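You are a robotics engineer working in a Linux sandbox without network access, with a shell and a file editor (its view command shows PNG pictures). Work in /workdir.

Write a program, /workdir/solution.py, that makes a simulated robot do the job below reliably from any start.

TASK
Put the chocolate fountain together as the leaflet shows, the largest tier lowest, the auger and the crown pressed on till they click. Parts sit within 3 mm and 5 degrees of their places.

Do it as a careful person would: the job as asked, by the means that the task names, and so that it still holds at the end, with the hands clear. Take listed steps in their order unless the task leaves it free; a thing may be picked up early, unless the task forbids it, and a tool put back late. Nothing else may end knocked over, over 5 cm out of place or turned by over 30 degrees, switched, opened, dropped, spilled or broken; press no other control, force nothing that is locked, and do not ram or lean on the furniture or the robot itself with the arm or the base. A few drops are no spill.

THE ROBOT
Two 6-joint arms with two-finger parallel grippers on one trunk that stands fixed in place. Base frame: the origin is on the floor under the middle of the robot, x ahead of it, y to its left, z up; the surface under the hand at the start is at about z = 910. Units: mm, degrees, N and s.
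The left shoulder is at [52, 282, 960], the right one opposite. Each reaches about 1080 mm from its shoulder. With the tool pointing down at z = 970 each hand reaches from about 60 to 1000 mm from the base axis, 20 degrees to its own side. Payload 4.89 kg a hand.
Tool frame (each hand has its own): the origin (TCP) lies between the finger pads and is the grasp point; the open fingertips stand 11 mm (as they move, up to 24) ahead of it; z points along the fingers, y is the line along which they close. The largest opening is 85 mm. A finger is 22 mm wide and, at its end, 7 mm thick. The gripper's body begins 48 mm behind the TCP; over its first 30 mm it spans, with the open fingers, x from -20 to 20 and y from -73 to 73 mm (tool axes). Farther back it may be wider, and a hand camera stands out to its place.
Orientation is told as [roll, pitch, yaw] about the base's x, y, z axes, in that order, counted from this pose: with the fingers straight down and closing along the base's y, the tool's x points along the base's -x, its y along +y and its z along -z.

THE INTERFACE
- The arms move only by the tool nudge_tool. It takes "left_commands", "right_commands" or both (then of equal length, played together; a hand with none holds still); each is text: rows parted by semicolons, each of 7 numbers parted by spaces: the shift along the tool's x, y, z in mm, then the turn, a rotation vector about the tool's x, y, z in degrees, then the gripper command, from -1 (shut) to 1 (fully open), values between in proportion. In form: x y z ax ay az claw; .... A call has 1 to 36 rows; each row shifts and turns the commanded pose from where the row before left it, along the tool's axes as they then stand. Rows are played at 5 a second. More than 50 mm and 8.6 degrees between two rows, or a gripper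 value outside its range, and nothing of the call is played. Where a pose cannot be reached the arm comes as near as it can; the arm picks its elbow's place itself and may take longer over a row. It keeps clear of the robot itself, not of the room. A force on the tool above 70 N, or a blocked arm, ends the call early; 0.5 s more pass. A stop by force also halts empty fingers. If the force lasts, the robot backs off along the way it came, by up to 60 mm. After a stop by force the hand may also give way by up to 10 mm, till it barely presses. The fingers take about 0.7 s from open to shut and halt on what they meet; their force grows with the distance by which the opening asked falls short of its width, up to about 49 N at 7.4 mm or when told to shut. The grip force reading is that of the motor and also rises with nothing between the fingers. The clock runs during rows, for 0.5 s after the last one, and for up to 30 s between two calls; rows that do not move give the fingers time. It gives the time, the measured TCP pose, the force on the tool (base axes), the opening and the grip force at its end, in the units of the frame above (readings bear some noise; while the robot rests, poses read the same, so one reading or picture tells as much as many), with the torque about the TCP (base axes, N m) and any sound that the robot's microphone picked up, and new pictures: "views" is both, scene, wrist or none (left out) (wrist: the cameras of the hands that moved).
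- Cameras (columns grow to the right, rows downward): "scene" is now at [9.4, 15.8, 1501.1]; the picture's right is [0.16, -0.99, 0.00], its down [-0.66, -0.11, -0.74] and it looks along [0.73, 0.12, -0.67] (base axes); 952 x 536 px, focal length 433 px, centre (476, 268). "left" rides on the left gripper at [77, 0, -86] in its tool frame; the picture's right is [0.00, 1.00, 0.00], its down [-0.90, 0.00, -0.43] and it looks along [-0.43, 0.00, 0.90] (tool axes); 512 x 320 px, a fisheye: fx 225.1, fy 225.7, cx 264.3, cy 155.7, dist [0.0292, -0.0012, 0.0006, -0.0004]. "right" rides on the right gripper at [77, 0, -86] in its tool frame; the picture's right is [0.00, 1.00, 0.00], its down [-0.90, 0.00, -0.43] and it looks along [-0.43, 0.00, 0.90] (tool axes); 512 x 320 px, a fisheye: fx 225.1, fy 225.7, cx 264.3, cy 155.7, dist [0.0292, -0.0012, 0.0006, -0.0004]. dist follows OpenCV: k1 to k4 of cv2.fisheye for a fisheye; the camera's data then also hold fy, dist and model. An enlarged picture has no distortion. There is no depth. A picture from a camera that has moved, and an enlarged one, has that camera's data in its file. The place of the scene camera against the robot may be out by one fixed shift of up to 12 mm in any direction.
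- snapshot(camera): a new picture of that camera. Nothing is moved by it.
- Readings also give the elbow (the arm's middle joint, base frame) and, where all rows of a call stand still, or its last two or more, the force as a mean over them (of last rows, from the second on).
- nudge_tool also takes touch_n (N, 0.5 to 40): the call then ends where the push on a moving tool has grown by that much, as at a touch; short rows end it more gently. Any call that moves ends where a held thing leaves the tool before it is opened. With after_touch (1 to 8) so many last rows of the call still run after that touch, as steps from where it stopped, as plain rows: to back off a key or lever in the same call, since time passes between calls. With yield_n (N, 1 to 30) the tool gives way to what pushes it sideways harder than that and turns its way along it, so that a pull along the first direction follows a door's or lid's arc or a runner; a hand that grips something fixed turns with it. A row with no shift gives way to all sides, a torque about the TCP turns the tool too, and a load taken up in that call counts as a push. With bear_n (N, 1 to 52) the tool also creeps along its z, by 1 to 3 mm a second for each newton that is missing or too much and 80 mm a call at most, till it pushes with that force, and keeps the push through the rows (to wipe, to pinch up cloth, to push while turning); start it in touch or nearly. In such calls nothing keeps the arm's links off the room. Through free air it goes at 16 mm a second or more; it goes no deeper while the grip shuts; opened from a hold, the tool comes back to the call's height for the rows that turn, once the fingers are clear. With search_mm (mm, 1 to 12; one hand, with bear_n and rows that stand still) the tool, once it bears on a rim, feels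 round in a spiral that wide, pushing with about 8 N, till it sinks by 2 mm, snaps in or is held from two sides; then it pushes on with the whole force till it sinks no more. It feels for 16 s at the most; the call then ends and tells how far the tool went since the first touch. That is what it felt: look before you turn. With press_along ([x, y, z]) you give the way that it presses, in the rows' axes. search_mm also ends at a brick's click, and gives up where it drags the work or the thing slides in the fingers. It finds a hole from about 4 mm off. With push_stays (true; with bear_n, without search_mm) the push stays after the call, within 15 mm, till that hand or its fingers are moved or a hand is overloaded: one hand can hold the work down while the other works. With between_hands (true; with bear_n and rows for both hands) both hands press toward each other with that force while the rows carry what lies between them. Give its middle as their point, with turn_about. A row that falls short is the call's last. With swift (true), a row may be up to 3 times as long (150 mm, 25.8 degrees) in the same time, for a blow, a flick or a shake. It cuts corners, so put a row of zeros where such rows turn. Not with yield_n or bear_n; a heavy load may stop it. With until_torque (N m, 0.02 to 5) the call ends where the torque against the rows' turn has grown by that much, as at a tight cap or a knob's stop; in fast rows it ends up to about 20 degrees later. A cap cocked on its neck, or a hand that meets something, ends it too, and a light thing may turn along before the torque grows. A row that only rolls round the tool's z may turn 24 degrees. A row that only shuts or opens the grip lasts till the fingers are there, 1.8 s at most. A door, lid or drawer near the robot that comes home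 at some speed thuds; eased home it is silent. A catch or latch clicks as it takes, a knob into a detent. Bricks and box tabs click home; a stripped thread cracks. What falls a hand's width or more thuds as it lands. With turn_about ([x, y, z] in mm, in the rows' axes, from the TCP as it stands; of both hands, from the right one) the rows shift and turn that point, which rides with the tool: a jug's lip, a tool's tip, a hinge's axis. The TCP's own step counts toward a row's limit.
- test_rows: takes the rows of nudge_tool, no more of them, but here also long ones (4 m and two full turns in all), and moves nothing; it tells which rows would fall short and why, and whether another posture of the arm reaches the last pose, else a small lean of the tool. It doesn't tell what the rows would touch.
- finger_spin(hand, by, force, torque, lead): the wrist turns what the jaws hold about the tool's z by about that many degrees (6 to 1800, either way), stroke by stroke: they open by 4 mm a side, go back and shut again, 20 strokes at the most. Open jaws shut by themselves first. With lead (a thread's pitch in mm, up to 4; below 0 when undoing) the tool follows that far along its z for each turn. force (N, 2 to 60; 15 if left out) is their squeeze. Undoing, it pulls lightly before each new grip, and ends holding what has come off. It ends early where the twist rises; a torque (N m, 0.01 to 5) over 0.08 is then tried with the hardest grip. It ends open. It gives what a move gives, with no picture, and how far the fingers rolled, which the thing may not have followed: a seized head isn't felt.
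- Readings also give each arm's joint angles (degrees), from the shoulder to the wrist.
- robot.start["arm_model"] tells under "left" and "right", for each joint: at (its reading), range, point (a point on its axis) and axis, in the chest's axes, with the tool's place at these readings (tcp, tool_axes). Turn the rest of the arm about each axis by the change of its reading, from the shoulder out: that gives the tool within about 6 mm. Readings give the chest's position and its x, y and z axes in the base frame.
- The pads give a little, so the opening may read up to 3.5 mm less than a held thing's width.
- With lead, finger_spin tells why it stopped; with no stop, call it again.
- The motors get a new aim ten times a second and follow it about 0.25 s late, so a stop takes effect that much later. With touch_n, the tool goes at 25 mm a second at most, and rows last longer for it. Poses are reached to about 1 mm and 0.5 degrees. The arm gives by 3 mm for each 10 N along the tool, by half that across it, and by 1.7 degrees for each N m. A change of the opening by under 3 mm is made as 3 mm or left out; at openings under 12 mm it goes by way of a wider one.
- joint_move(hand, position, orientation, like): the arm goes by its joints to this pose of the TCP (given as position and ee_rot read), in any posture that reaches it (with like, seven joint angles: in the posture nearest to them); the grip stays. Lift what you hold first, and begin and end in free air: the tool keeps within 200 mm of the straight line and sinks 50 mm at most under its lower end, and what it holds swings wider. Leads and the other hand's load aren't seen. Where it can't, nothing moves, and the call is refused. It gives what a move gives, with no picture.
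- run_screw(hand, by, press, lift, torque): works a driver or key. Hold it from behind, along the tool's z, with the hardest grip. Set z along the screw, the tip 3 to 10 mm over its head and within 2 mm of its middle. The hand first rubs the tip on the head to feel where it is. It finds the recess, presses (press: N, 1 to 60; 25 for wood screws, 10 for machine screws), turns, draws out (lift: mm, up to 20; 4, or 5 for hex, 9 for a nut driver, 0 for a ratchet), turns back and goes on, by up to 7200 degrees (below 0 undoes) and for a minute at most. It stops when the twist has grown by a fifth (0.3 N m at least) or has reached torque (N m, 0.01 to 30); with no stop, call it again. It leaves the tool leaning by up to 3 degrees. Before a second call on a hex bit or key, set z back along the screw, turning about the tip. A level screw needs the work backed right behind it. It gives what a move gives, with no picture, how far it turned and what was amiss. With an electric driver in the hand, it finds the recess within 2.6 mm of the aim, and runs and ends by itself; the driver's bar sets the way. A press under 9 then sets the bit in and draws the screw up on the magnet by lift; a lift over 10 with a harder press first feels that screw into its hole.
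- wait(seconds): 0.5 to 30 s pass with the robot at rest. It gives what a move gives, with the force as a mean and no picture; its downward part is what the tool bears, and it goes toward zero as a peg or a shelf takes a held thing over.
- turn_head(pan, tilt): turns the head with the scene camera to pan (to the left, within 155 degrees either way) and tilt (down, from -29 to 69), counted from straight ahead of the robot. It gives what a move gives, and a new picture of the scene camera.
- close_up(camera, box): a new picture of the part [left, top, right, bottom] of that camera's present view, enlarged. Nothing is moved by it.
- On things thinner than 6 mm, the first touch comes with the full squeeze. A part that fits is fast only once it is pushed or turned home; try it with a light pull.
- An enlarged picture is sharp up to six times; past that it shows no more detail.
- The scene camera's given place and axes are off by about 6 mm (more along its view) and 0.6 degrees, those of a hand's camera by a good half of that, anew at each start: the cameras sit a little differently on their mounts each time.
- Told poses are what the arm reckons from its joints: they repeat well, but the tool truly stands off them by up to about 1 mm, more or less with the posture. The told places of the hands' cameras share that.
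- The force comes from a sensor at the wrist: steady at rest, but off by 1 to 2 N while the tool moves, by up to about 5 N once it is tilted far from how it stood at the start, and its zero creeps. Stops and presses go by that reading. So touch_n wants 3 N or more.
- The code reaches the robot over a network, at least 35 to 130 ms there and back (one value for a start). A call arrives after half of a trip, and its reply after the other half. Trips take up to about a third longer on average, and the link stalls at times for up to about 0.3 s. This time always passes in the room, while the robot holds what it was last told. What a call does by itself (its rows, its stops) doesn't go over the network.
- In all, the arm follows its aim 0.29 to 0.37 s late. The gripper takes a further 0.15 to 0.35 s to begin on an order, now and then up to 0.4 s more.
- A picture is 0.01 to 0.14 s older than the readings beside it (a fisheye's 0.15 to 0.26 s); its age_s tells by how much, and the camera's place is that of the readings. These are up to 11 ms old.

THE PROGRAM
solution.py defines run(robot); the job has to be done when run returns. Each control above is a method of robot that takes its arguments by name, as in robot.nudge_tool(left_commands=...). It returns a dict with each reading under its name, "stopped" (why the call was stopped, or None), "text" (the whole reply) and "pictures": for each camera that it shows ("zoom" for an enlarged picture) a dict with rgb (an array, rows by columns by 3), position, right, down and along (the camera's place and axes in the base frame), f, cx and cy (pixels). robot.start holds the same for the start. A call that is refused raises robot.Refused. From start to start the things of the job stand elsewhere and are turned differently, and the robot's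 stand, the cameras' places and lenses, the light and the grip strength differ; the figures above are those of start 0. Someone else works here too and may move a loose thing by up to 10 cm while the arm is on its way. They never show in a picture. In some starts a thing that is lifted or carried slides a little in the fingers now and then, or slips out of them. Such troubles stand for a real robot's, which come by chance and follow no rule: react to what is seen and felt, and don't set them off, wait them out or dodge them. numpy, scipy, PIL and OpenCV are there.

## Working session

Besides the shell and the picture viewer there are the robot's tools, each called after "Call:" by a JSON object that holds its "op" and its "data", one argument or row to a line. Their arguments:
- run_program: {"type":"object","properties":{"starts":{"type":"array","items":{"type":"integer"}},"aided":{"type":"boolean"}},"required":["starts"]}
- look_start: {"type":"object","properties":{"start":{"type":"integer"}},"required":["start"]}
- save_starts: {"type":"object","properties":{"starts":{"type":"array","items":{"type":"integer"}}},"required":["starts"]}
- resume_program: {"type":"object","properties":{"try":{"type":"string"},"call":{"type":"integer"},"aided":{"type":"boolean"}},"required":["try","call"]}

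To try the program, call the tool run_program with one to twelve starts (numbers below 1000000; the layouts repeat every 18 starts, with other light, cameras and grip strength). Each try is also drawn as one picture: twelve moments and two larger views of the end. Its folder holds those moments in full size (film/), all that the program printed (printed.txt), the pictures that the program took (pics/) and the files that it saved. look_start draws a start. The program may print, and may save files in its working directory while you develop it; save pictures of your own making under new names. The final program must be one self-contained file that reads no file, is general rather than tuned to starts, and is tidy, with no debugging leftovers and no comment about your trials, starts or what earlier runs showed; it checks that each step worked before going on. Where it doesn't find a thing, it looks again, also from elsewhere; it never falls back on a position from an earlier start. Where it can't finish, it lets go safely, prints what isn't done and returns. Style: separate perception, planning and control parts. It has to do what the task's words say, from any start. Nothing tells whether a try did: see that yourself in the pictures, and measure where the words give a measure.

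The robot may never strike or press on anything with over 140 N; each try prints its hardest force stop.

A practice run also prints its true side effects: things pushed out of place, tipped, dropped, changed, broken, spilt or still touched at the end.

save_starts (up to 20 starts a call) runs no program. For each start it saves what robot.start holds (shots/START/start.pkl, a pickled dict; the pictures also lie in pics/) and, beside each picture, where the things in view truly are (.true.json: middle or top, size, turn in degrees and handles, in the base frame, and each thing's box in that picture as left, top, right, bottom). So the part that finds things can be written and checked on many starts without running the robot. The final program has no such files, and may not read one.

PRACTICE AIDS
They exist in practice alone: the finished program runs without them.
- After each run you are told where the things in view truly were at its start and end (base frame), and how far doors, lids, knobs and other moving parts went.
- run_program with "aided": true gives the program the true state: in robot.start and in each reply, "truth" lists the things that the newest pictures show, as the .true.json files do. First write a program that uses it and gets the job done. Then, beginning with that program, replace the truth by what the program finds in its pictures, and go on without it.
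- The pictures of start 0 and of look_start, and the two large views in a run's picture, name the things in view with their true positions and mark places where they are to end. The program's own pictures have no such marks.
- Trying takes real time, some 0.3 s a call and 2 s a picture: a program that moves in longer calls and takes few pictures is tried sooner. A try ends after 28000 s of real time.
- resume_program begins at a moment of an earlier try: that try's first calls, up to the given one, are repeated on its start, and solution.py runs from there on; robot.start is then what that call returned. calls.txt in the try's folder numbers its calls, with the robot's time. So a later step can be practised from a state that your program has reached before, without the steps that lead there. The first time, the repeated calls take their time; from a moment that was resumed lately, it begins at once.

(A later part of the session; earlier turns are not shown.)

```bash
cd /workdir; ls; ls runs | tail -20; wc -l solution.py src/*
```

```text
__pycache__
dev
mont.py
pics
runs
shots
solution.py
src
start0
042_start4016
042_start4017
042_start4018
042_start4019
042_start4020
042_start4021
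042_start4022
042_start4023
042_start4024
042_start4025
043_start11
043_start5
043_start7
043_start9
044_start9
045_start10
045_start14
045_start16
045_start2
045_start4
  2299 solution.py
   106 src/00_head.py
   345 src/10_shapes.py
   138 src/20_camera.py
   231 src/30_fit.py
   264 src/35_find.py
   531 src/40_plan.py
   199 src/50_control.py
   240 src/60_look.py
   272 src/70_job.py
  4625 total
```

```bash
cd /workdir; tail -60 runs/045_start16/log.txt | cut -c1-220
```

```text
[128] TRUE large tier [-10.29  60.03 122.  ] 115
[136] fountain [ 1.96 -1.51 -2.2 ] 0.37
[140]    own scene [-0.53 -0.24 -0.19] 0.15 left [-0.5   0.36 -0.47] 0.10 right [ 1.06 -0.72  0.32] 0.16
[140] #14 see large tier [ 531.62 -391.   1041.73] d [ 0.33 -2.97  1.43] tilt 6.20 m 0.12 []
[140] place [707. -18. 925.] 0.81
[145] #15 confirm large tier [705.51 -17.97 910.52] d [-1.59  0.16  0.1 ] tilt 1.89 m 0.10 [0.08 0.12]
[145] place [685. -18. 944.] 0.35
[148] #16 confirm large tier [683.22 -20.3  927.98] d [-1.92 -2.25 -0.63] tilt 6.84 m 0.08 [0.03 0.14]
[156] #17 lodged large tier [ 522.32 -342.51 1040.32] d [0. 0. 0.] tilt 114.99 m 0.38 [0.02 0.43 0.59]
[156] place [ 520. -329. 1034.] 114.99
[159] #18 confirm large tier [ 520.63 -341.57 1041.78] d [-1.69  0.94  1.46] tilt 115.23 m 0.60 [0.44 0.57]
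[162] #19 confirm large tier [ 520.3  -341.34 1042.2 ] d [-0.33  0.23  0.42] tilt 115.30 m 0.60 [0.45 0.56]
[165] #20 confirm large tier [ 522.75 -342.89 1040.05] d [ 2.45 -1.55 -2.15] tilt 115.32 m 0.53 [0.46 0.51]
[170] gripped right 8.00 41.10 [-1.1  0.5  2.4] [ 0.16  0.51 -0.36]
[173] put down [493.85   3.7  984.91] [2.2 0.4 1.1]
[177] TRUE large tier [-45.29 462.03  24.  ] 180
[185] fountain [ 2.37 -1.9  -1.95] 0.43
[185] place [500.  76. 941.] 5.92
[189] #21 confirm large tier [488.83  73.1  928.85] d [-9.79 -2.67  3.04] tilt 2.85 m 0.19 [0.33 0.03]
[189] place [707. -18. 925.] 0.75
[192] #22 confirm large tier [707.04 -19.01 911.44] d [-0.22 -0.88  1.12] tilt 3.75 m 0.10 [0.08 0.11]
[207] place [481.  72. 948.] 1.92
[210] #23 confirm large tier [485.32  74.26 931.95] d [ 5.3   2.52 -1.34] tilt 2.46 m 0.14 [0.14 0.13]
[210] place [509.  76. 934.] 0.53
[213] #24 confirm large tier [504.92  76.52 918.86] d [-3.77  0.7  -0.41] tilt 6.02 m 0.13 [0.01 0.26]
[213] large tier, attempt 2: the large tier is not found
[216] TRUE large tier [-45.29 462.03  24.  ] 180
[224] fountain [ 2.38 -1.91 -1.97] 0.43
[228]    own scene [-0.17 -0.36 -0.04] 0.15 left [ 0.44  0.58 -0.86] 0.10 right [ 0.05 -0.14 -0.09] 0.15
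[228] #25 see large tier [ 533.12 -391.52 1041.33] d [ 1.83 -3.5   1.03] tilt 5.76 m 0.13 []
[228] place [500.  76. 941.] 5.92
[232] #26 confirm large tier [490.8   73.21 928.91] d [-7.85 -2.54  3.08] tilt 7.99 m 0.15 [0.2  0.08]
[232] place [707. -18. 925.] 0.74
[236] #27 confirm large tier [706.97 -19.01 911.51] d [-0.24 -0.87  1.17] tilt 3.77 m 0.10 [0.08 0.11]
[244] #28 lodged large tier [ 507.75 -334.03 1078.02] d [0. 0. 0.] tilt 77.38 m 0.15 [0.19 0.09 0.12]
[258] place [481.  63. 948.] 0.51
[261] #29 confirm large tier [486.21  71.5  931.94] d [ 5.23  8.17 -1.32] tilt 5.84 m 0.16 [0.2 0.1]
[261] place [476.  46. 925.] 1.06
[264] #30 confirm large tier [475.71  38.29 909.27] d [-0.83 -7.97 -0.27] tilt 0.08 m 0.05 [0.06 0.04]
[264] own [476.1   38.67 918.46] 0.05
[264] place [ 393. -225.  933.] 0.14
[267] #31 confirm large tier [ 394.07 -223.81  918.32] d [ 1.18  1.52 -0.16] tilt 6.37 m 0.07 [0.03 0.09]
[267] large tier, attempt 3: the large tier is not found
[270] TRUE large tier [-45.29 462.03  24.  ] 180
[278] fountain [ 2.37 -1.9  -1.97] 0.42
[282]    own scene [-1.11 -0.88 -0.35] 0.16 left [-0.2   0.26 -0.02] 0.11 right [0.76 1.49 0.8 ] 0.14
[282] #32 see large tier [ 532.03 -386.48 1038.43] d [ 0.74  1.55 -1.87] tilt 4.04 m 0.12 []
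[282] place [500.  76. 941.] 5.93
[286] #33 confirm large tier [490.42  72.8  929.05] d [-8.2  -2.95  3.21] tilt 7.97 m 0.15 [0.21 0.07]
[286] place [707. -18. 925.] 0.62
[289] #34 confirm large tier [707.17 -19.01 911.26] d [-0.32 -0.87  1.18] tilt 3.65 m 0.10 [0.08 0.11]
[297] #35 lodged large tier [ 507.62 -333.86 1077.93] d [0. 0. 0.] tilt 77.59 m 0.15 [0.19 0.09 0.13]
[311] place [487.  78. 947.] 15.20
[314] #36 confirm large tier [488.04  75.61 932.84] d [ 4.53 -1.7   0.64] tilt 8.06 m 0.15 [0.21 0.08]
[314] place [839. 155. 931.] 2.18
[317] #37 confirm large tier [837.71 155.74 916.24] d [-1.1   0.87 -0.13] tilt 3.20 m 0.11 [0.   0.11]
[317] place [486.  12. 934.] 0.17
[320] #38 confirm large tier [487.29  10.04 918.95] d [ 1.08 -1.55 -0.29] tilt 1.94 m 0.02 [0.02 0.02]
[320] large tier, attempt 4: the large tier is not found
[320] Not done: the large tier could not be put on. Not in place: large tier, medium tier.
```

```bash
cd /workdir; for s in 2 4 10; do echo == $s; grep -n -E "TRUE|put down|gripped|STOPPED|lodged|attempt" runs/045_start$s/log.txt | cut -c1-200; done
```

```text
== 2
8:[39] gripped right 23.20 40.40 [-1.2  0.3  1. ] [-0.43 -0.14  0.31]
21:[63] gripped right 22.00 40.80 [-1.1  0.7 -0.7] [-0.1  -0.59  0.09]
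45:[92] gripped right 30.40 40.80 [-1.7  0.4 -0.4] [-0.05  0.13  0.01]
66:[122] gripped right 46.80 41.00 [-2.4  0.1 -0.8] [-0.11 -0.6  -0.28]
68:[125] large tier, attempt 1: dropped on purpose
69:[130] TRUE large tier [ -6.18  58.79 123.  ] 115
81:[160] #22 lodged large tier [ 644.83 -180.37 1040.28] d [0. 0. 0.] tilt 115.34 m 0.53 [0.29 0.56 0.58]
86:[176] gripped left 8.50 40.70 [0.2 2.3 0.4] [0.24 0.74 0.  ]
87:[179] put down [657.38 210.46 977.95] [0.9 0.4 1.8]
88:[183] TRUE large tier [-28.18 386.79  24.  ] 0
98:[200] gripped right 47.20 40.30 [-2.8  0.1 -0.2] [ 0.16  0.24 -0.48]
119:[232] gripped right 42.80 40.70 [-3.4  0.1 -0.6] [-0.18 -0.21 -0.15]
122:[235] medium tier, attempt 1: dropped on purpose
123:[240] TRUE medium tier [ 53.46 280.26  24.  ] 0
134:[263] gripped right 42.50 39.90 [-1.4  0.5 -1.1] [ 0.46 -0.24  0.74]
== 4
8:[39] gripped right 24.00 44.70 [ 0.   0.1 -0.1] [-0.49  0.21 -0.19]
23:[64] gripped right 22.40 44.50 [0.5 0.1 0.3] [ 0.66  0.09 -0.03]
41:[89] gripped right 30.40 44.80 [0.5 0.8 0.4] [ 0.64 -0.34  0.32]
56:[115] gripped right 46.40 44.20 [0.3 1.1 1. ] [-0.03 -0.07 -0.33]
59:[118] large tier, attempt 1: dropped on purpose
60:[123] TRUE large tier [-27.26 128.84  24.  ] 180
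71:[153] #18 lodged large tier [ 571.8  -222.42 1076.65] d [0. 0. 0.] tilt 72.06 m 0.15 [0.22 0.14 0.06]
79:[182] gripped right 0.00 34.60 [2.1 1.5 0.6] [0.4  0.56 0.02]
80:[183] large tier, attempt 2: the grip on the large tier is not as planned
81:[186] TRUE large tier [-27.26 128.84  24.  ] 180
97:[236] gripped right 0.00 36.20 [-0.6  0.4 -0.2] [ 0.03 -0.61  0.32]
98:[237] large tier, attempt 3: the grip on the large tier is not as planned
99:[240] TRUE large tier [-27.26 128.84  24.  ] 180
113:[278] large tier, attempt 4: the large tier is not found
== 10
8:[39] gripped right 23.10 41.40 [-0.5  0.1  0.6] [-0.04  0.12 -0.09]
23:[65] gripped right 21.60 41.60 [0.4 0.2 1.2] [ 0.33  0.38 -0.6 ]
41:[91] gripped right 29.90 41.50 [0.6 0.5 1.1] [-0.15 -0.04 -0.41]
59:[120] gripped right 46.80 41.50 [0.6 0.4 0.4] [ 0.32 -0.29  0.72]
62:[123] large tier, attempt 1: dropped on purpose
63:[128] TRUE large tier [-21.53  56.89 123.  ] 115
73:[159] #19 lodged large tier [ 565.05 -330.12 1041.14] d [0. 0. 0.] tilt 114.65 m 0.41 [0.11 0.45 0.55]
78:[173] gripped right 8.00 41.80 [0.1 2.5 0.4] [-0.64  0.84  0.11]
79:[176] put down [543.39   2.02 985.06] [-0.2  3.6  0.8]
80:[180] TRUE large tier [-36.53 449.89  24.  ] 180
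92:[219] large tier, attempt 2: the large tier is not found
93:[222] TRUE large tier [-36.53 449.89  24.  ] 180
101:[249] #31 lodged large tier [ 493.12 -384.26  965.99] d [0. 0. 0.] tilt 79.15 m 0.15 [0.14 0.14 0.09]
106:[269] large tier, attempt 3: the large tier is not found
107:[272] TRUE large tier [-36.53 449.89  24.  ] 180
115:[300] #37 lodged large tier [ 559.63 -324.09 1076.48] d [0. 0. 0.] tilt 71.64 m 0.13 [0.2  0.08 0.08]
122:[323] large tier, attempt 4: the large tier is not found
```

```bash
cd /workdir; cat src/40_plan.py
```

```text
# =============================================================================
# Planning: the leaflet's steps and the ways to hold each part
# =============================================================================

@dataclass(frozen=True)
class Band:
    """A round stretch of a part for the pads: its width, the lowest height that they may reach,
    the angles between the fingers and the part's axis that suit it, and how far short of that
    axis the pads' middle may stay while the part is put on, each best first."""
    width: float
    low: float
    leans: tuple
    asides: tuple = (0,)


@dataclass(frozen=True)
class Press:
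    """How a tight part is pressed home: first in the grip, with a force that the grip can bear,
    then with the shut fingertips on the face that lies at a height over the part's foot."""
    in_grip: float
    face: float
    clicks: bool


@dataclass(frozen=True)
class Step:
    """One step of the leaflet. Heights are those of the part's foot over the counter:
    `entry` where it first meets the fountain, `seat` where it is home. `band` is the grip for
    putting it on, `turning_bands` are further grips for turning it upright first."""
    part: Shape
    mate: Shape
    entry: float
    seat: float
    band: Band
    press: Press = None
    turning_bands: tuple = ()

    @property
    def stop(self):
        """The greatest height at which the part may come to rest when it is lowered gently."""
        return self.seat + (7.5 if self.press else 5.0)


STEPS = (
    Step(BOWL, BASE, 100, 70, Band(24.2, 5.2, (0, 10))),
    Step(AUGER, BOWL, 100, 88, Band(22.4, 116, (0, 20, 35, 45), (0, 7, 9)), Press(48, 174, True),
         turning_bands=(Band(22.4, 70, (90, 110, 70)), Band(22.4, 100, (90, 70)), Band(22.4, 130, (90, 70, 50)),
                        Band(22.4, 40, (90, 110)), Band(22.4, 16, (90, 110, 130)))),
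    Step(TOWER, AUGER, 262, 74, Band(30.4, 145, (0, 20, 35, 45)),
         turning_bands=(Band(43.8, 25, (90, 110)), Band(43.8, 2, (90, 110, 125)), Band(30.4, 145, (90,)))),
    Step(LARGE_TIER, TOWER, 262, 130.3, Band(46.8, 19, (48,))),
    Step(MEDIUM_TIER, TOWER, 262, 165.7, Band(42.4, 19, (48,))),
    Step(SMALL_TIER, TOWER, 262, 200.4, Band(38.0, 19, (0, 25, 45))),
    Step(GUIDE, TOWER, 262, 247, Band(30.0, 4, (0, 20, 45)), Press(0, 18, False),
         turning_bands=(Band(30.0, 1, (0, 25, 45, 55, 90)), Band(30.0, -16, (135,)), Band(30.0, -7, (180,)))),
    Step(CROWN, SMALL_TIER, 265, 242, Band(54.0, 16, (0, 20, 35)), Press(20, 26.3, True),
         turning_bands=(Band(54.0, 22, (45, 55, 80)), Band(37.2, 0, (80, 100)), Band(37.2, -8, (135, 180)))),
)
TIER_RIM = Band(8.0, 0, (74,))  # pinched across its thickness, where a tier's collar is out of reach
HOVER_GAP = 10.0
FINGER_PLAY = 16.0
PLAIN_GRIP = [(0, 0, FINGER_PLAY)]
SHALLOW_GRIPS = [(aside, 0, FINGER_PLAY) for aside in (0, 4, 7)]
ALL_GRIPS = list(itertools.product((0, 4, 7), (0, -12, 12, -19, 19, -26, 26), (FINGER_PLAY, 9)))
MAX_LEAN = 62.0
STAND_OFF = 70.0
LIFT = 35.0


def hand_axes(yaw=0.0, lean=0.0):
    """Tool axes with the fingers leaning from straight down toward the heading `yaw`."""
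    return turn([0, 0, yaw]) @ turn([0, -lean, 0]) @ FINGERS_DOWN


def grip_on(band, yaw, lean, aside=0.0):
    """The tool's pose in a part's frame, with the part's axis across the ends of the pads."""
    axes, angle = hand_axes(yaw, lean), np.radians(lean)
    height = band.low + PAD_HALF_WIDTH * (abs(np.cos(angle)) + abs(np.sin(angle)))
    pads = turn([0, 0, yaw]) @ [-aside * np.sign(lean), 0.0, height]
    return Pose(axes, pads - (fingertip_reach(band.width) - PAD_HALF_WIDTH) * axes[:, 2])


def pinch_on(tier, yaw, roll):
    """The tool's pose in a tier's frame, with the rim between the pads and the fingers along the skirt."""
    axes = hand_axes(yaw, 180 - TIER_RIM.leans[0]) @ turn([0, 0, roll])
    pads = turn([0, 0, yaw]) @ [2.0 - tier.radius, 0.0, TIER_RIM.width / 2]
    return backed(Pose(axes, pads), fingertip_reach(TIER_RIM.width) - PAD_HALF_WIDTH)


def backed(pose, distance):
    return pose.moved(-distance * pose.axis)


def viewing_pose(target, distance, yaw=0.0, slant=15.0):
    """Tool pose whose camera sees the target, clear of the fingers, `slant` off the vertical."""
    axes = hand_axes(yaw, slant - 15.0)
    sight = hand_axes(yaw, slant)[:, 2]
    return Pose(axes, np.asarray(target, float) - distance * sight - axes @ CAMERA_ON_TOOL)


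def parked_pose(side):
    return Pose(hand_axes(), np.array([430.0, 470.0 * SIDE_SIGN[side], 1290.0]))


def survey_target(side):
    """The middle of the half of the counter that a hand's camera surveys."""
    return np.array([660.0, 230.0 * SIDE_SIGN[side], COUNTER_Z])


def calibration_poses(side):
    looks = (0, 40), (-65, 12), (0, 5), (65, 12), (-25 * SIDE_SIGN[side], 35)
    return [viewing_pose(survey_target(side), 420.0, yaw, slant) for yaw, slant in looks]


def way_between(side, start, end):
    """The straight way as a function of its share, turning the wrist the way round that it can.

    Also returns the way's length and its turn.
    """
    tip = rotvec_of(swing(start.axis, end.axis))
    roll = rotvec_of((turn(tip) @ start.R).T @ end.R)[2]
    roll += 360 * round((Posture(side, end).roll - Posture(side, start).roll - roll) / 360)

    def pose_at(share):
        return Pose(turn(tip * share) @ start.R @ turn([0, 0, roll * share]), start.p + (end.p - start.p) * share)

    return pose_at, np.linalg.norm(end.p - start.p), np.hypot(np.linalg.norm(tip), roll)


def between(side, start, end, step):
    """Poses along the straight way, at most `step` mm apart, easing in and out if it is long."""
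    pose_at, length, angle = way_between(side, start, end)
    rows = max(length / step, angle / min(8.0, step / 4 + 1))
    speeds = np.ones(max(int(np.ceil(rows)), 1))
    if step > 8 and rows > 1:
        speeds = np.concatenate([[0.35, 0.7], speeds[2:], [0.7, 0.35]])
    return [pose_at(share) for share in np.cumsum(speeds) / speeds.sum()]


# =============================================================================
# Planning: room to move
# =============================================================================

@dataclass(frozen=True)
class Load:
    """A part in a hand, with its pose in the tool's frame and its width between the pads."""
    part: Shape
    in_hand: Pose
    width: float


@dataclass(frozen=True, eq=False)
class Pick:
    """A planned grip, the opening with which the hand comes, and where the tool is to put the
    part down (None: on the fountain)."""
    side: str
    band: Band
    tool: Pose
    opening: float
    put_down: Pose = None


class World:
    """What is known of the counter: the poses of the board, the scale, the vessels behind the board
    and each part, which parts are in place, and at which tool poses a grip has failed."""

    studs = (rod('peg', 12, 20), [70.0, -30.0, 0.0]), (rod('socket', 14, 14), [70.0, 60.0, 0.0])
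    clutter_top = COUNTER_Z + 125.0

    def __init__(self, board, scale, vessels, parts):
        self.board, self.scale, self.vessels, self.parts, self.seated = board, scale, vessels, parts, [BASE]
        self.failed_grips = []
        leaflet = itertools.product(np.arange(-LEAFLET_HALF_DEPTH, LEAFLET_HALF_DEPTH, 12),
                                    -LEAFLET_FROM_BASE - np.array([0, 35, 95]), np.arange(0, 275, 12))
        self.fixtures = [stud.skin + board(place) for stud, place in self.studs] + [parts[BASE].p + list(leaflet)]
        self.fixtures += [pose(shape.skin) for shape, pose in vessels.items()]

    def on_axis(self, height):
        """The upright pose on the fountain's axis at a height over the counter."""
        return Pose.along([*self.parts[BASE].p[:2], COUNTER_Z + height])

    def off_axis(self, point):
        return float(np.linalg.norm((point - self.parts[BASE].p)[:2]))

    def is_on_fountain(self, step, pose, highest):
        """Whether a pose is upright on the fountain's axis, between the step's seat and a height."""
        return self.off_axis(pose.p) < 4 and pose.tilt < 5 and step.seat - 4 < pose.p[2] - COUNTER_Z < highest

    def move_fountain(self, shift):
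        for part in self.seated:
            self.parts[part] = self.parts[part].moved(shift * [1, 1, 0])

    def seat(self, step):
        pose = self.parts[step.part]
        self.parts[step.part] = correction(pose, self.on_axis(step.seat)) @ pose
        self.seated.append(step.part)

    def stands_on_board(self, pose):
        return pose.tilt < 1.5 and self.floor(pose.p, -3.0) == BOARD_Z and abs(pose.p[2] - BOARD_Z) < 13

    def floor(self, points, margin=0.0):
        over = [np.all(np.abs(slab.inverse()(points)[..., :2]) < half + margin, axis=-1)
                for slab, half in ((self.board, BOARD_HALF), (self.scale, SCALE_HALF + 2))]
        return np.select(over, [BOARD_Z, SCALE_Z], COUNTER_Z)

    def intrusion(self, points):
        """How deep points lie in the space behind the board, where other things stand."""
        behind = self.board.inverse()(points)[:, 0] - BOARD_HALF[0] - 25
        return np.maximum(np.minimum(behind, self.clutter_top - points[:, 2]), 0)

    def harm_of_fall(self, points):
        """How bad it would be to lose a part at these points: high up, over the fountain or off the board."""
        local = self.board.inverse()(points)
        over_fountain = np.linalg.norm((points - self.parts[BASE].p)[..., :2], axis=-1) < 150
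        height, off_board = np.clip(local[..., 2] - 50, 0, 150), np.clip(np.abs(local[..., 0]) - 55, 0, 60)
        return height / 25 + 6 * over_fountain + off_board / 8

    def cloud(self, without=()):
        skins = [pose(part.skin) for part, pose in self.parts.items() if part not in without]
        return np.vstack(skins + self.fixtures)


def clearance(side, tool, hand, cloud, load=None):
    """How near the arm, its hand and its load come to a cloud of points, up to 40 mm."""
    local = tool.inverse()(cloud)
    near = local[np.all((local > [-95, -120, -285]) & (local < [140, 120, 65]), axis=1)]
    gaps = [40.0, Posture(side, tool).distance(cloud[::7]).min(), hand.distance(near).min(initial=40.0)]
    if load:
        local = load.in_hand.inverse()(local)
        near = local[np.linalg.norm(local - load.part.height / 2 * UP, axis=1) < load.part.bulk_radius + 40]
        gaps.append(load.part.distance(near).min(initial=40.0))
    return min(gaps)


def spine(side, tool):
    """Points along the middle of an arm and its hand."""
    joints = Posture(side, tool).joints
    hand = tool([[0, 0, z] for z in range(-200, 0, 40)] + [CAMERA_ON_TOOL * [0.65, 0, 1.1]])
    return np.vstack([np.linspace(a, b, 8) for a, b in zip(joints[1:], joints[2:])] + [hand])


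def arm_clearance(side, tool, other_tools):
    """How near an arm comes to the other one with its tool at any of some poses."""
    gaps = [cdist(spine(side, tool), spine(other(side), pose)).min() for pose in other_tools]
    return min(gaps) - ARM_THICKNESS


def strain(side, tool):
    """A cost for how awkwardly the arm stands; infinite if it cannot stand so."""
    posture = Posture(side, tool)
    lean = angle_between(tool.axis, -UP)
    if not posture.possible or lean > MAX_LEAN or posture.joints[3:, 2].min() < COUNTER_Z + 100:
        return np.inf
    return max(posture.stretch - 750, 350 - posture.stretch, 0) / 25 + (posture.roll / 110) ** 2 + (lean / 60) ** 2


def crowding(gap):
    return np.inf if gap < 4 else (max(22 - gap, 0) / 8) ** 2


def cheapest(options, further_cost):
    """Of (cost, option) pairs, the one that costs least with its further cost added; (inf, None) if none will do."""
    best, least = None, np.inf
    for cost, option in sorted(options, key=lambda pair: pair[0]):
        if cost >= least:
            break
        cost += further_cost(option)
        if cost < least:
            best, least = option, cost
    return least, best


def waypoints(side, start, goal):
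    """Poses beside and above the straight way, of which a route can be made."""
    straight = way_between(side, start, goal)[0]
    low, high = sorted((start.p[2], goal.p[2]))
    heights = np.concatenate([np.linspace(low, high, int((high - low) / 60) + 2), high + np.array([30, 70, 120, 180])])
    stations = [(share, share) for share in (0, 0.25, 0.5, 0.65, 0.8, 1)] + [(0, 0.5), (0, 1), (1, 0)]
    asides = (0, 0), (-55, 0), (-115, 0), (55, 0), (-25, 55), (-25, -55)
    return [Pose(straight(turned).R, np.array([*(straight(share).p[:2] + aside), height]))
            for share, turned in stations for aside in asides for height in heights]


def leg_costs(world, poses, load):
    """What it costs to go from each pose to each other: length and turn, and for a load the harm of a fall."""
    places = np.array([load.part.middle(pose @ load.in_hand) if load else pose.p for pose in poses])
    axes = np.array([pose.R.ravel() for pose in poses])
    costs = cdist(places, places) + 50 * cdist(axes, axes)
    if load:
        lowest = np.array([load.part.depth_below_middle((pose @ load.in_hand).axis) for pose in poses])
        places = places - lowest[:, None] * UP
        shares = np.linspace(0.1, 0.9, 5)[:, None, None, None]
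        costs *= 1 + world.harm_of_fall(places * shares + places[:, None] * (1 - shares)).mean(0)
    return costs + 40


def plan_route(world, side, start, goal, opening, load=None):
    """The corners of the cheapest way found that keeps clear of everything, or None."""
    hand, cloud = Hand(opening), world.cloud(without=[load and load.part])
    poses = [start, goal] + waypoints(side, start, goal)

    def gaps(tool):
        """The room to all that is known, to the counter, and to the space where other things may stand."""
        if not Posture(side, tool).possible:
            return np.full(3, -np.inf)
        points = tool(hand.corners)
        if load:
            points = np.vstack([points, (tool @ load.in_hand)(load.part.skin[::9])])
        headroom, intrusion = (points[:, 2] - world.floor(points, 10.0)).min(), world.intrusion(points).max()
        return np.array([clearance(side, tool, hand, cloud, load), headroom, -0.3 * intrusion if intrusion else 40.0])

    @functools.cache
    def gaps_at(index):
        return gaps(poses[index])

    @functools.cache
    def free(first, second, margin):
        pose_at, length, angle = way_between(side, poses[first], poses[second])
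        shares = np.linspace(0, 1, int(length / 20 + angle / 8) + 3)[1:-1]
        gains = 0.15 * length * shares[:, None] - 2
        needs = np.minimum(margin, np.minimum(gaps_at(first) + gains, gaps_at(second) + gains[::-1]))
        scattered = np.argsort((np.arange(len(shares)) * 0.618 + 0.3) % 1)
        return all((gaps(pose_at(shares[k])) >= needs[k]).all() for k in scattered)

    for margin in (22.0, 8.0):
        costs = leg_costs(world, poses, load)
        for _ in range(700):
            before = dijkstra(costs, indices=0, return_predecessors=True)[1]
            if before[1] < 0:
                break
            route = [1]
            while route[0] != 0:
                route.insert(0, before[route[0]])
            tight = [index for index in route[1:-1] if gaps_at(index).min() < margin + 2]
            costs[tight] = 0
            blocked = None if tight else next((leg for leg in zip(route, route[1:]) if not free(*leg, margin)), None)
            if blocked:
                costs[blocked] = 0
            elif not tight:
                return [poses[index] for index in route[1:]]
    return None


# =============================================================================
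# Planning: grips
# =============================================================================

def grips_at(world, part, pose, side, bands, variants):
    """The grips on a part that an arm can reach above the part's support, as (cost, Pick).

    Each variant says how far the pads stay short of the part's axis, how far the hand is rolled
    about that axis, and how much wider than the part it opens.
    """
    frame = Pose.along(pose.p, pose.axis)
    heading = np.degrees(np.arctan2(pose.axis[1], pose.axis[0])) if pose.tilt > 3 else 0.0
    yaws = heading + np.arange(0, 360, 180 if 40 < pose.tilt < 140 else 15)
    lowest, options = part.bottom(pose), []
    for (order, band), (aside, roll, play) in itertools.product(enumerate(bands), variants):
        corners = np.vstack([Hand(band.width).corners, Hand(band.width + play).corners])
        for (rank, size), yaw in itertools.product(enumerate(band.leans), yaws):
            for lean in {size, -size}:
                tool = frame @ grip_on(band, yaw + roll, lean, aside)
                points = tool(corners)
                headroom = points[:, 2] - np.maximum(world.floor(points, 2.0), lowest)
                if headroom.min() < 2.0:
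                    continue
                cost = strain(side, tool) + 0.5 * strain(side, backed(tool, STAND_OFF)) + 0.8 * rank + 0.3 * order
                cost += crowding(headroom[corners[:, 2] < -60].min()) / 3 + world.intrusion(points).mean() / 6
                cost += aside / 6 + 3 * abs(tool.R[2, 1]) + abs(roll) / 20 + (FINGER_PLAY - play) / 4
                cost += 3 * sum(same_pose(tool, failed, 6, 5) for failed in world.failed_grips)
                options.append((cost, Pick(side, band, tool, band.width + play)))
    return options


def grip_crowding(cloud, pick):
    hand = Hand(pick.opening)
    stations = (0, hand), (STAND_OFF / 2, hand), (STAND_OFF, hand), (STAND_OFF, Hand(MAX_OPENING))
    return crowding(min(clearance(pick.side, backed(pick.tool, back), hand, cloud) for back, hand in stations))


def poses_over(target, in_hand):
    """Tool poses that bring a part held so to the target, turned every way about the target's axis."""
    return [target @ Pose(turn([0, 0, yaw]), np.zeros(3)) @ in_hand.inverse() for yaw in range(0, 360, 15)]


def plan_insertion(world, step, in_hand):
    """(cost, pose) of the right tool holding the part just over its entry into the fountain."""
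    drop = (step.entry + HOVER_GAP - step.seat) * UP
    cloud, hand = world.cloud(without=[BASE] + [s.part for s in STEPS[:STEPS.index(step) + 1]]), Hand(step.band.width)
    options = [(strain('right', tool) + strain('right', tool.moved(-drop)) + 3 * abs(tool.R[1, 0]), tool)
               for tool in poses_over(world.on_axis(step.entry + HOVER_GAP), in_hand)]
    return cheapest(options, lambda tool: crowding(clearance('right', tool.moved(-drop), hand, cloud)))


def plan_direct_pick(world, step, pose):
    """(cost, Pick) of the grip with which the right hand takes the part from a pose straight to the fountain."""
    cloud = world.cloud(without=[step.part])

    def further_cost(pick):
        cost = grip_crowding(cloud, pick)
        return cost + plan_insertion(world, step, pick.tool.inverse() @ pose)[0] / 4 if cost < np.inf else cost

    variants = [(aside, 0, FINGER_PLAY) for aside in step.band.asides]
    return cheapest(grips_at(world, step.part, pose, 'right', [step.band], variants), further_cost)


def free_places(world, part, tilt):
    """(cost, pose) for the places on the board where the part could be put down at a tilt."""
    cloud, places = world.cloud(without=[part]), []
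    for x, y, heading in itertools.product((-40, 0, 40), range(-215, 41, 50), range(0, 360, 30) if tilt else [0]):
        rotation = turn([0, 0, heading]) @ turn([0, tilt, 0])
        pose = resting(part, rotation, world.board([x, y, 0]), BOARD_Z)
        to_edge = (BOARD_HALF - np.abs(world.board.inverse()([pose.p, part.middle(pose)])[:, :2])).min()
        near = cloud[np.linalg.norm(cloud - part.middle(pose), axis=1) < part.bulk_radius + 35]
        places.append((crowding(min(part.distance(pose.inverse()(near)).min(initial=35), to_edge - 8) - 10), pose))
    return [(cost, pose) for cost, pose in places if cost < np.inf]


def plan_put_down(world, side, load, places, drop=3.0):
    """(cost, pose) of the tool that lays the load on one of the places, given as (cost, pose).

    The fingers lie side by side for that, or one over the other if they pinch a rim. Where the hand
    would meet the board first, it may let go from up to `drop` higher.
    """
    cloud, hand = world.cloud(without=[load.part]), Hand(min(load.width + FINGER_PLAY, MAX_OPENING))
    level_axis = 0 if load.width == TIER_RIM.width else 1
    options = []
    for cost, place in places:
        for tool in poses_over(place, load.in_hand):
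            rise = max(BOARD_Z + 1 - tool(hand.corners)[:, 2].min(), 0)
            if abs(tool.R[2, level_axis]) < 0.14 and rise <= drop:
                tool = tool.moved(rise * UP)
                options.append((cost + rise + strain(side, tool) + 0.5 * strain(side, backed(tool, STAND_OFF)), tool))
    return cheapest(options, lambda tool: crowding(clearance(side, tool, hand, cloud)))


def plan_set_aside(world, side, load, tilt):
    """The tool's pose for getting rid of a load that is now held at a tilt, or None."""
    part = load.part
    for drop, rest in itertools.product((3.0, 25.0), (0, part.lying_tilt or 0, tilt)):
        tool = plan_put_down(world, side, load, free_places(world, part, rest), drop)[1]
        if tool:
            return tool
    return None


def onward_cost(world, step, pose):
    """What it costs to go on with the part from a pose: to the fountain, or to standing it upright."""
    cost = plan_direct_pick(world, step, pose)[0]
    if cost < np.inf or pose.tilt < 1:
        return cost
    cloud = world.cloud(without=[step.part])
    picks = [(cost, pick) for side in SIDE_SIGN
             for cost, pick in grips_at(world, step.part, pose, side, (step.band, *step.turning_bands), SHALLOW_GRIPS)
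             if angle_between(pick.tool.axis, -pose.axis) < MAX_LEAN]
    return 10 + cheapest(picks, lambda pick: grip_crowding(cloud, pick))[0]


def with_put_down(world, part, pose, picks, places):
    """Of (cost, Pick) and (cost, place), the best Pick with its put-down at such a place, or None."""

    @functools.cache
    def put_down(pick):
        return plan_put_down(world, pick.side, Load(part, pick.tool.inverse() @ pose, pick.band.width), places)

    pick = cheapest(picks, lambda pick: put_down(pick)[0])[1]
    return pick and replace(pick, put_down=put_down(pick)[1])


def plan_rim_pinch(world, tier, pose):
    """The grip that takes a tier that stands on edge by its rim, and leans it on the board so that it
    drops flat when it is let go. None if there is no such grip."""
    cloud, frame = world.cloud(without=[tier]), Pose.along(pose.p, pose.axis)
    tools = [frame @ pinch_on(tier, yaw, roll) for yaw in range(0, 360, 10) for roll in (90, -90)]
    picks = [Pick(side, TIER_RIM, tool, TIER_RIM.width + FINGER_PLAY) for side in SIDE_SIGN for tool in tools]
    picks = [(strain(pick.side, pick.tool) + 5 * abs(pick.tool.R[2, 0]) + grip_crowding(cloud, pick), pick)
             for pick in picks]
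    leaning = [(cost, flat.turned(turn(50 * along), flat.p + tier.radius * out))
               for cost, flat in free_places(world, tier, 0)
               for out, along in zip(*circle(np.radians(np.arange(0, 360, 30))))]
    return with_put_down(world, tier, pose, picks, leaning)


def plan_pick(world, step):
    """The grip that brings the part on best: straight to the fountain if that can be done, else to a place
    on the board from where it can go on, else to any free place there. None if there is no such grip."""
    part, pose = step.part, world.parts[step.part]
    direct = plan_direct_pick(world, step, pose)[1]
    if direct:
        return direct
    cloud, bands = world.cloud(without=[part]), (step.band, *step.turning_bands)
    variants = ALL_GRIPS if 40 < pose.tilt < 140 else PLAIN_GRIP
    picks = [(cost + grip_crowding(cloud, pick), pick) for side in SIDE_SIGN
             for cost, pick in grips_at(world, part, pose, side, bands, variants) if cost < np.inf]
    present = round(pose.tilt / 90) * 90
    for tilt, onward in ((0, True), (part.lying_tilt, True), (part.lying_tilt, False), (present, False)):
        places = free_places(world, part, tilt) if tilt is not None else []
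        if onward:
            places = [(cost + onward_cost(world, step, place), place) for cost, place in places]
        places = sorted((pair for pair in places if pair[0] < np.inf), key=lambda pair: pair[0])[:30]
        pick = with_put_down(world, part, pose, picks, places)
        if pick:
            return pick
    return plan_rim_pinch(world, part, pose) if part in TIERS else None


def plan_fingertip_press(world, height):
    """The right tool's pose with its shut fingertips on the fountain's axis at a height, or None."""
    cloud, hand, tips = world.cloud(without=[s.part for s in STEPS]), Hand(0), world.on_axis(height).p
    poses = [backed(Pose(hand_axes(yaw, lean), tips), fingertip_reach(0))
             for yaw in range(0, 360, 15) for lean in (0, 12)]
    options = [(strain('right', pose) + angle_between(pose.axis, -UP), pose) for pose in poses]
    return cheapest(options, lambda pose: crowding(clearance('right', pose, hand, cloud)))[1]


def plan_view(world, side, target, looks, other_tools):
    """(cost, pose) of the tool for a look at the target, of looks (distance, yaw, slant) given best first.

    The arm leaves room for the other one to bring its tool to `other_tools`.
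    """
    cloud, hand = world.cloud(), Hand(MAX_OPENING)
    poses = [viewing_pose(target, *look) for look in looks]
    options = [(strain(side, pose) / 4 + rank / 4, pose) for rank, pose in enumerate(poses)
               if not world.intrusion(pose(hand.corners)).any()]

    def further_cost(pose):
        return crowding(min(clearance(side, pose, hand, cloud), arm_clearance(side, pose, other_tools)) - 15)

    return cheapest(options, further_cost)
```

```bash
cd /workdir; cat src/70_job.py
```

```text
# =============================================================================
# Handling the parts
# =============================================================================

class Handler:
    """Takes parts, puts them down and puts them on the fountain, checking each move as it goes."""

    def __init__(self, mover, lookout):
        self.mover, self.lookout = mover, lookout
        self.arms, self.world = mover.arms, mover.world

    def stand_before(self, pick):
        self.mover.park(other(pick.side))
        self.arms[pick.side].open_wide()
        self.mover.go(pick.side, backed(pick.tool, STAND_OFF))

    def approach(self, step):
        """Bring a hand before the part and measure it from there, else from above. Returns the grip to take."""
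        part = step.part
        for _ in range(3):
            pick, planned = plan_pick(self.world, step), self.world.parts[part]
            if not pick:
                raise Mishap(f'no grip found for the {part.name}')
            self.stand_before(pick)
            guesses = part.lookalikes(planned) if part.tumbles else [planned]
            if not (self.lookout.confirm(part, guesses, pick.side) or self.lookout.inspect(part, planned)):
                break
            found = self.world.parts[part]
            if np.linalg.norm(found.p - planned.p) < 5 and angle_between(found.axis, planned.axis) < 4:
                self.stand_before(pick)
                return replace(pick, tool=correction(planned, found) @ pick.tool)
        raise Mishap(f'the {part.name} is not where it was')

    def take(self, step, pick):
        arm, part, pose = self.arms[pick.side], step.part, self.world.parts[step.part]
        arm.set_opening(pick.opening)
        arm.move(backed(pick.tool, 45), 20.0, rest=1)
        for back, pace in ((10, 5.0), (0, 2.5)):
            if not arm.feel_way(backed(pick.tool, back).p - arm.pose.p, pace):
                self.world.failed_grips.append(pick.tool)
                raise Mishap(f'the fingers met something on the way to the {part.name}')
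        arm.set_opening(0)
        say('gripped', pick.side, arm.width, arm.read('grasp_force'), arm.force, arm.pose.p - pick.tool.p)  #dev
        if not -4.0 < arm.width - pick.band.width < 2.0:
            self.world.failed_grips.append(pick.tool)
            arm.set_opening(pick.opening)
            raise Mishap(f'the grip on the {part.name} is not as planned')
        arm.load = Load(part, arm.pose.inverse() @ pose, pick.band.width)
        threaded = self.world.off_axis(part.middle(pose)) < 30
        lift = max(COUNTER_Z + step.entry + 2 * HOVER_GAP - part.bottom(pose), 5.0) if threaded else LIFT
        closing = arm.pose.R[:, 1]
        way = unit(UP - closing[2] * closing) if pose.tilt > 40 else UP
        if arm.shift(lift * way, 8.0, rest=1)['stopped']:
            raise Mishap(f'the {part.name} did not come up')

    def let_go(self, side):
        arm = self.arms[side]
        load, self.world.parts[arm.load.part], arm.load = arm.load, arm.load_pose, None
        arm.set_opening(load.width + FINGER_PLAY)
        arm.move(backed(arm.pose, STAND_OFF), 15.0)

    def put_down(self, side, tool):
        arm = self.arms[side]
        self.mover.go(side, tool.moved(30 * UP))
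        if arm.feel_way(-20 * UP, 4.0):
            arm.feel_way(-16 * UP, 1.2, force=4.0)
        say('put down', arm.load_pose.p, arm.force)  #dev
        self.let_go(side)

    def fetch(self, step):
        """Get the part into the right hand, turning it on the board first where that is needed."""
        part, pose = step.part, self.world.parts.get(step.part)
        plain = pose and pose.tilt < 5 and (self.world.floor(pose.p) == BOARD_Z or self.world.off_axis(pose.p) < 30)
        if not plain and not (pose and self.lookout.inspect(part, pose)):
            raise Mishap(f'the {part.name} is not where it seemed to be')
        for _ in range(5):
            pick = self.approach(step)
            self.take(step, pick)
            if not pick.put_down:
                return
            self.put_down(pick.side, pick.put_down)
            if pick.band is TIER_RIM:
                self.mover.park(pick.side)
                self.lookout.find_again(step)
        raise Mishap(f'the {part.name} could not be turned upright')

    def line_up(self, step):
        """Bring the held part just over the fountain, on its axis."""
        arm = self.arms['right']
        hover = plan_insertion(self.world, step, arm.load.in_hand)[1]
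        if not hover:
            raise Mishap(f'the {step.part.name} cannot be brought over the fountain')
        self.mover.go('right', hover.moved(15 * UP))
        self.lookout.watch_fountain(step)
        for _ in range(4):
            self.lookout.sight_on_fountain(step)
            held, wanted = arm.load_pose, self.world.on_axis(step.entry + HOVER_GAP)
            sunk = wanted.p[2] - step.part.bottom(held)
            if sunk > HOVER_GAP / 2:
                arm.shift(sunk * UP, 6.0)
            arm.move(correction(arm.load_pose, wanted) @ arm.pose, 6.0, rest=3)
            say('corrected', wanted.p - held.p, held.tilt, 'left', wanted.p - arm.load_pose.p, arm.load_pose.tilt)  #dev
            if self.world.off_axis(held.p) < 3 and held.tilt < 1.2:
                return
        raise Mishap(f'the {step.part.name} could not be lined up')

    def descend(self, step):
        """Lower the held part along the fountain's axis till it touches; returns its height."""
        arm = self.arms['right']
        for height, pace in ((step.entry - 22, 2.0), (step.seat + 18, 4.0), (step.seat - 4, 1.5)):
            goal = self.world.on_axis(max(height, step.seat - 4)).p
            if arm.load_pose.p[2] > goal[2] + 1 and not arm.feel_way(goal - arm.load_pose.p, pace):
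                break
        say('lowered', arm.load_pose.p - self.world.on_axis(0).p, arm.force)  #dev
        return arm.load_pose.p[2] - COUNTER_Z

    def insert(self, step):
        """Lower the held part to its seat. Where it stops short, see whether it has slid, else feel for the way on."""
        arm, world = self.arms['right'], self.world
        for _ in range(6):
            if self.descend(step) < step.stop:
                return
            expected = arm.load_pose
            if not self.lookout.measure_load():
                break
            held = arm.load_pose
            if world.is_on_fountain(step, held, step.stop):
                return
            if np.linalg.norm(held.p - expected.p) > 2.5 or held.tilt > 2:
                arm.move(correction(held, world.on_axis(held.p[2] - COUNTER_Z + 3)) @ arm.pose, 3.0)
            else:
                arm.press_down(10, search_mm=3)
        raise Mishap(f'the {step.part.name} does not go on')

    def press_with_fingertips(self, step):
        arm, face = self.arms['right'], self.world.parts[step.part].at(step.press.face)
        tool = plan_fingertip_press(self.world, face[2] - COUNTER_Z)
        if not tool:
            raise Mishap(f'the {step.part.name} cannot be reached for pressing')
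        self.mover.go('right', tool.moved(40 * UP))
        arm.set_opening(0)
        if arm.feel_way(tool.p + 8 * UP - arm.pose.p, 5.0) and arm.feel_way(-14 * UP, 1.5):
            raise Mishap(f'the fingertips did not meet the {step.part.name}')
        say('touched', arm.pose.p - tool.p)  #dev
        if arm.pose.p[2] > tool.p[2] + 4:
            raise Mishap(f'the {step.part.name} stands higher than it looks')
        arm.press_slowly(50)
        arm.shift(30 * UP, rest=1)
        arm.set_opening(MAX_OPENING)
        arm.shift(30 * UP)

    def empty_hand(self, side, step):
        """Set down what a hand still holds, and draw it back from whatever it may be near."""
        arm, world = self.arms[side], self.world
        if not arm.load:
            if np.linalg.norm(arm.pose.p - parked_pose(side).p) > 10:
                arm.move(backed(arm.pose, 40), 15.0)
            return
        part, held = arm.load.part, arm.load_pose
        threaded = world.off_axis(held.p) < 10 and held.p[2] - COUNTER_Z < step.entry - 7
        if not threaded and arm.width > 6:
            arm.shift(15 * UP, 8.0)
            self.mover.park(other(side))
            tool = plan_set_aside(world, side, arm.load, held.tilt)
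            if tool:
                return self.put_down(side, tool)
            arm.feel_way((BOARD_Z - part.middle(held)[2] - 20) * UP, 4.0)
        self.let_go(side)

    def clear_hands(self, step):
        for side in SIDE_SIGN:
            try:
                self.empty_hand(side, step)
            except Slip:
                self.let_go(side)
        for side in SIDE_SIGN:
            self.mover.park(side)


# =============================================================================
# The job
# =============================================================================

ATTEMPTS = 8


class Job:
    """Does the leaflet's steps, and begins a step anew where something goes wrong."""

    def __init__(self, link, arms, eyes, world):
        self.link, self.arms, self.world = link, arms, world
        mover = Mover(arms, world)
        self.lookout = Lookout(eyes, mover)
        self.handler = Handler(mover, self.lookout)
        self.clicks_before = 0

    def put_on(self, step):
        self.handler.fetch(step)
        self.handler.line_up(step)
        self.clicks_before = self.link.clicks
        self.handler.insert(step)
        if step.press and step.press.in_grip:
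            self.arms['right'].press_down(step.press.in_grip)
        self.handler.let_go('right')

    def is_home(self, step, pressed):
        """Whether the part was seen at its seat, and a tight one has clicked or was pressed."""
        pose = self.world.parts[step.part]
        if not step.press:
            return self.world.is_on_fountain(step, pose, step.stop)
        fast = self.link.clicks > self.clicks_before if step.press.clicks else pressed
        return fast and self.world.is_on_fountain(step, pose, step.seat + 2.8)

    def finish(self, step):
        """See that the part is in its place, and press it home if it is a tight one."""
        world = self.world
        self.lookout.watch_fountain(step)
        for presses in range(3):
            heights = {round(step.seat), round(world.parts[step.part].p[2] - COUNTER_Z)}
            if not self.lookout.see_on_fountain(step, heights):
                break
            if self.is_home(step, presses > 0):
                return world.seat(step)
            if not (step.press and presses < 2 and world.is_on_fountain(step, world.parts[step.part], step.entry - 2)):
                break
            self.handler.press_with_fingertips(step)
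        raise Mishap(f'the {step.part.name} is not home')

    def complete(self, step):
        for attempt in range(ATTEMPTS):
            try:
                if attempt:
                    self.handler.clear_hands(step)
                    self.lookout.find_again(step)
                pose = self.world.parts.get(step.part)
                if not (pose and self.world.is_on_fountain(step, pose, step.entry - 2 if step.press else step.stop)):
                    self.put_on(step)
                return self.finish(step)
            except Mishap as mishap:
                print(f'{step.part.name}, attempt {attempt + 1}: {mishap}')
                if isinstance(mishap, Slip):
                    self.handler.let_go(next(side for side, arm in self.arms.items() if arm.load))
        raise Mishap(f'the {step.part.name} could not be put on')

    def assemble(self):
        try:
            for step in STEPS:
                say('==', step.part.name)  #dev
                self.complete(step)
            print('The fountain is put together.')
        except Mishap as mishap:
            missing = ', '.join(step.part.name for step in STEPS if step.part not in self.world.seated)
            print(f'Not done: {mishap}. Not in place: {missing}.')
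        try:
            self.handler.clear_hands(step)
        except Mishap as mishap:
            print(f'The hands could not be parked: {mishap}.')


def run(robot):
    link = Link(robot)
    arms = {side: Arm(link, side) for side in SIDE_SIGN}
    eyes = Eyes(link, arms)
    try:
        world = first_survey(eyes, arms)
    except Mishap as mishap:
        print(f'Nothing is done: {mishap}.')
        return
    _JOB[0] = (link, arms, world)  #dev
    Job(link, arms, eyes, world).assemble()
```

```bash
cd /workdir; ls runs/045_start16 runs/045_start16/film; awk '$0 ~ / 1(6[5-9]|7[0-9])\.[0-9]/' runs/045_start16/calls.txt | cut -c1-330 | head -40
```

```text
runs/045_start16:
calls.txt
film
film.png
log.txt
note001.pkl
note002.pkl
note003.pkl
note004.pkl
note005.pkl
note006.pkl
note007.pkl
note008.pkl
note009.pkl
note010.pkl
note011.pkl
note012.pkl
note013.pkl
note014.pkl
note015.pkl
note016.pkl
note017.pkl
note018.pkl
note019.pkl
note020.pkl
note021.pkl
note022.pkl
note023.pkl
note024.pkl
note025.pkl
note026.pkl
note027.pkl
note028.pkl
note029.pkl
note030.pkl
note031.pkl
note032.pkl
note033.pkl
note034.pkl
note035.pkl
note036.pkl
note037.pkl
note038.pkl
pics
printed.txt
solution.py

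runs/045_start16/film:
00_0s.png
01_21s.png
02_82s.png
03_105s.png
04_136s.png
05_181s.png
06_254s.png
07_305s.png
08_408s.png
09_501s.png
10_634s.png
11_767s.png
72 170.0 s nudge_tool
73 173.3 s nudge_tool
74 176.4 s nudge_tool
75 178.6 s nudge_tool
```

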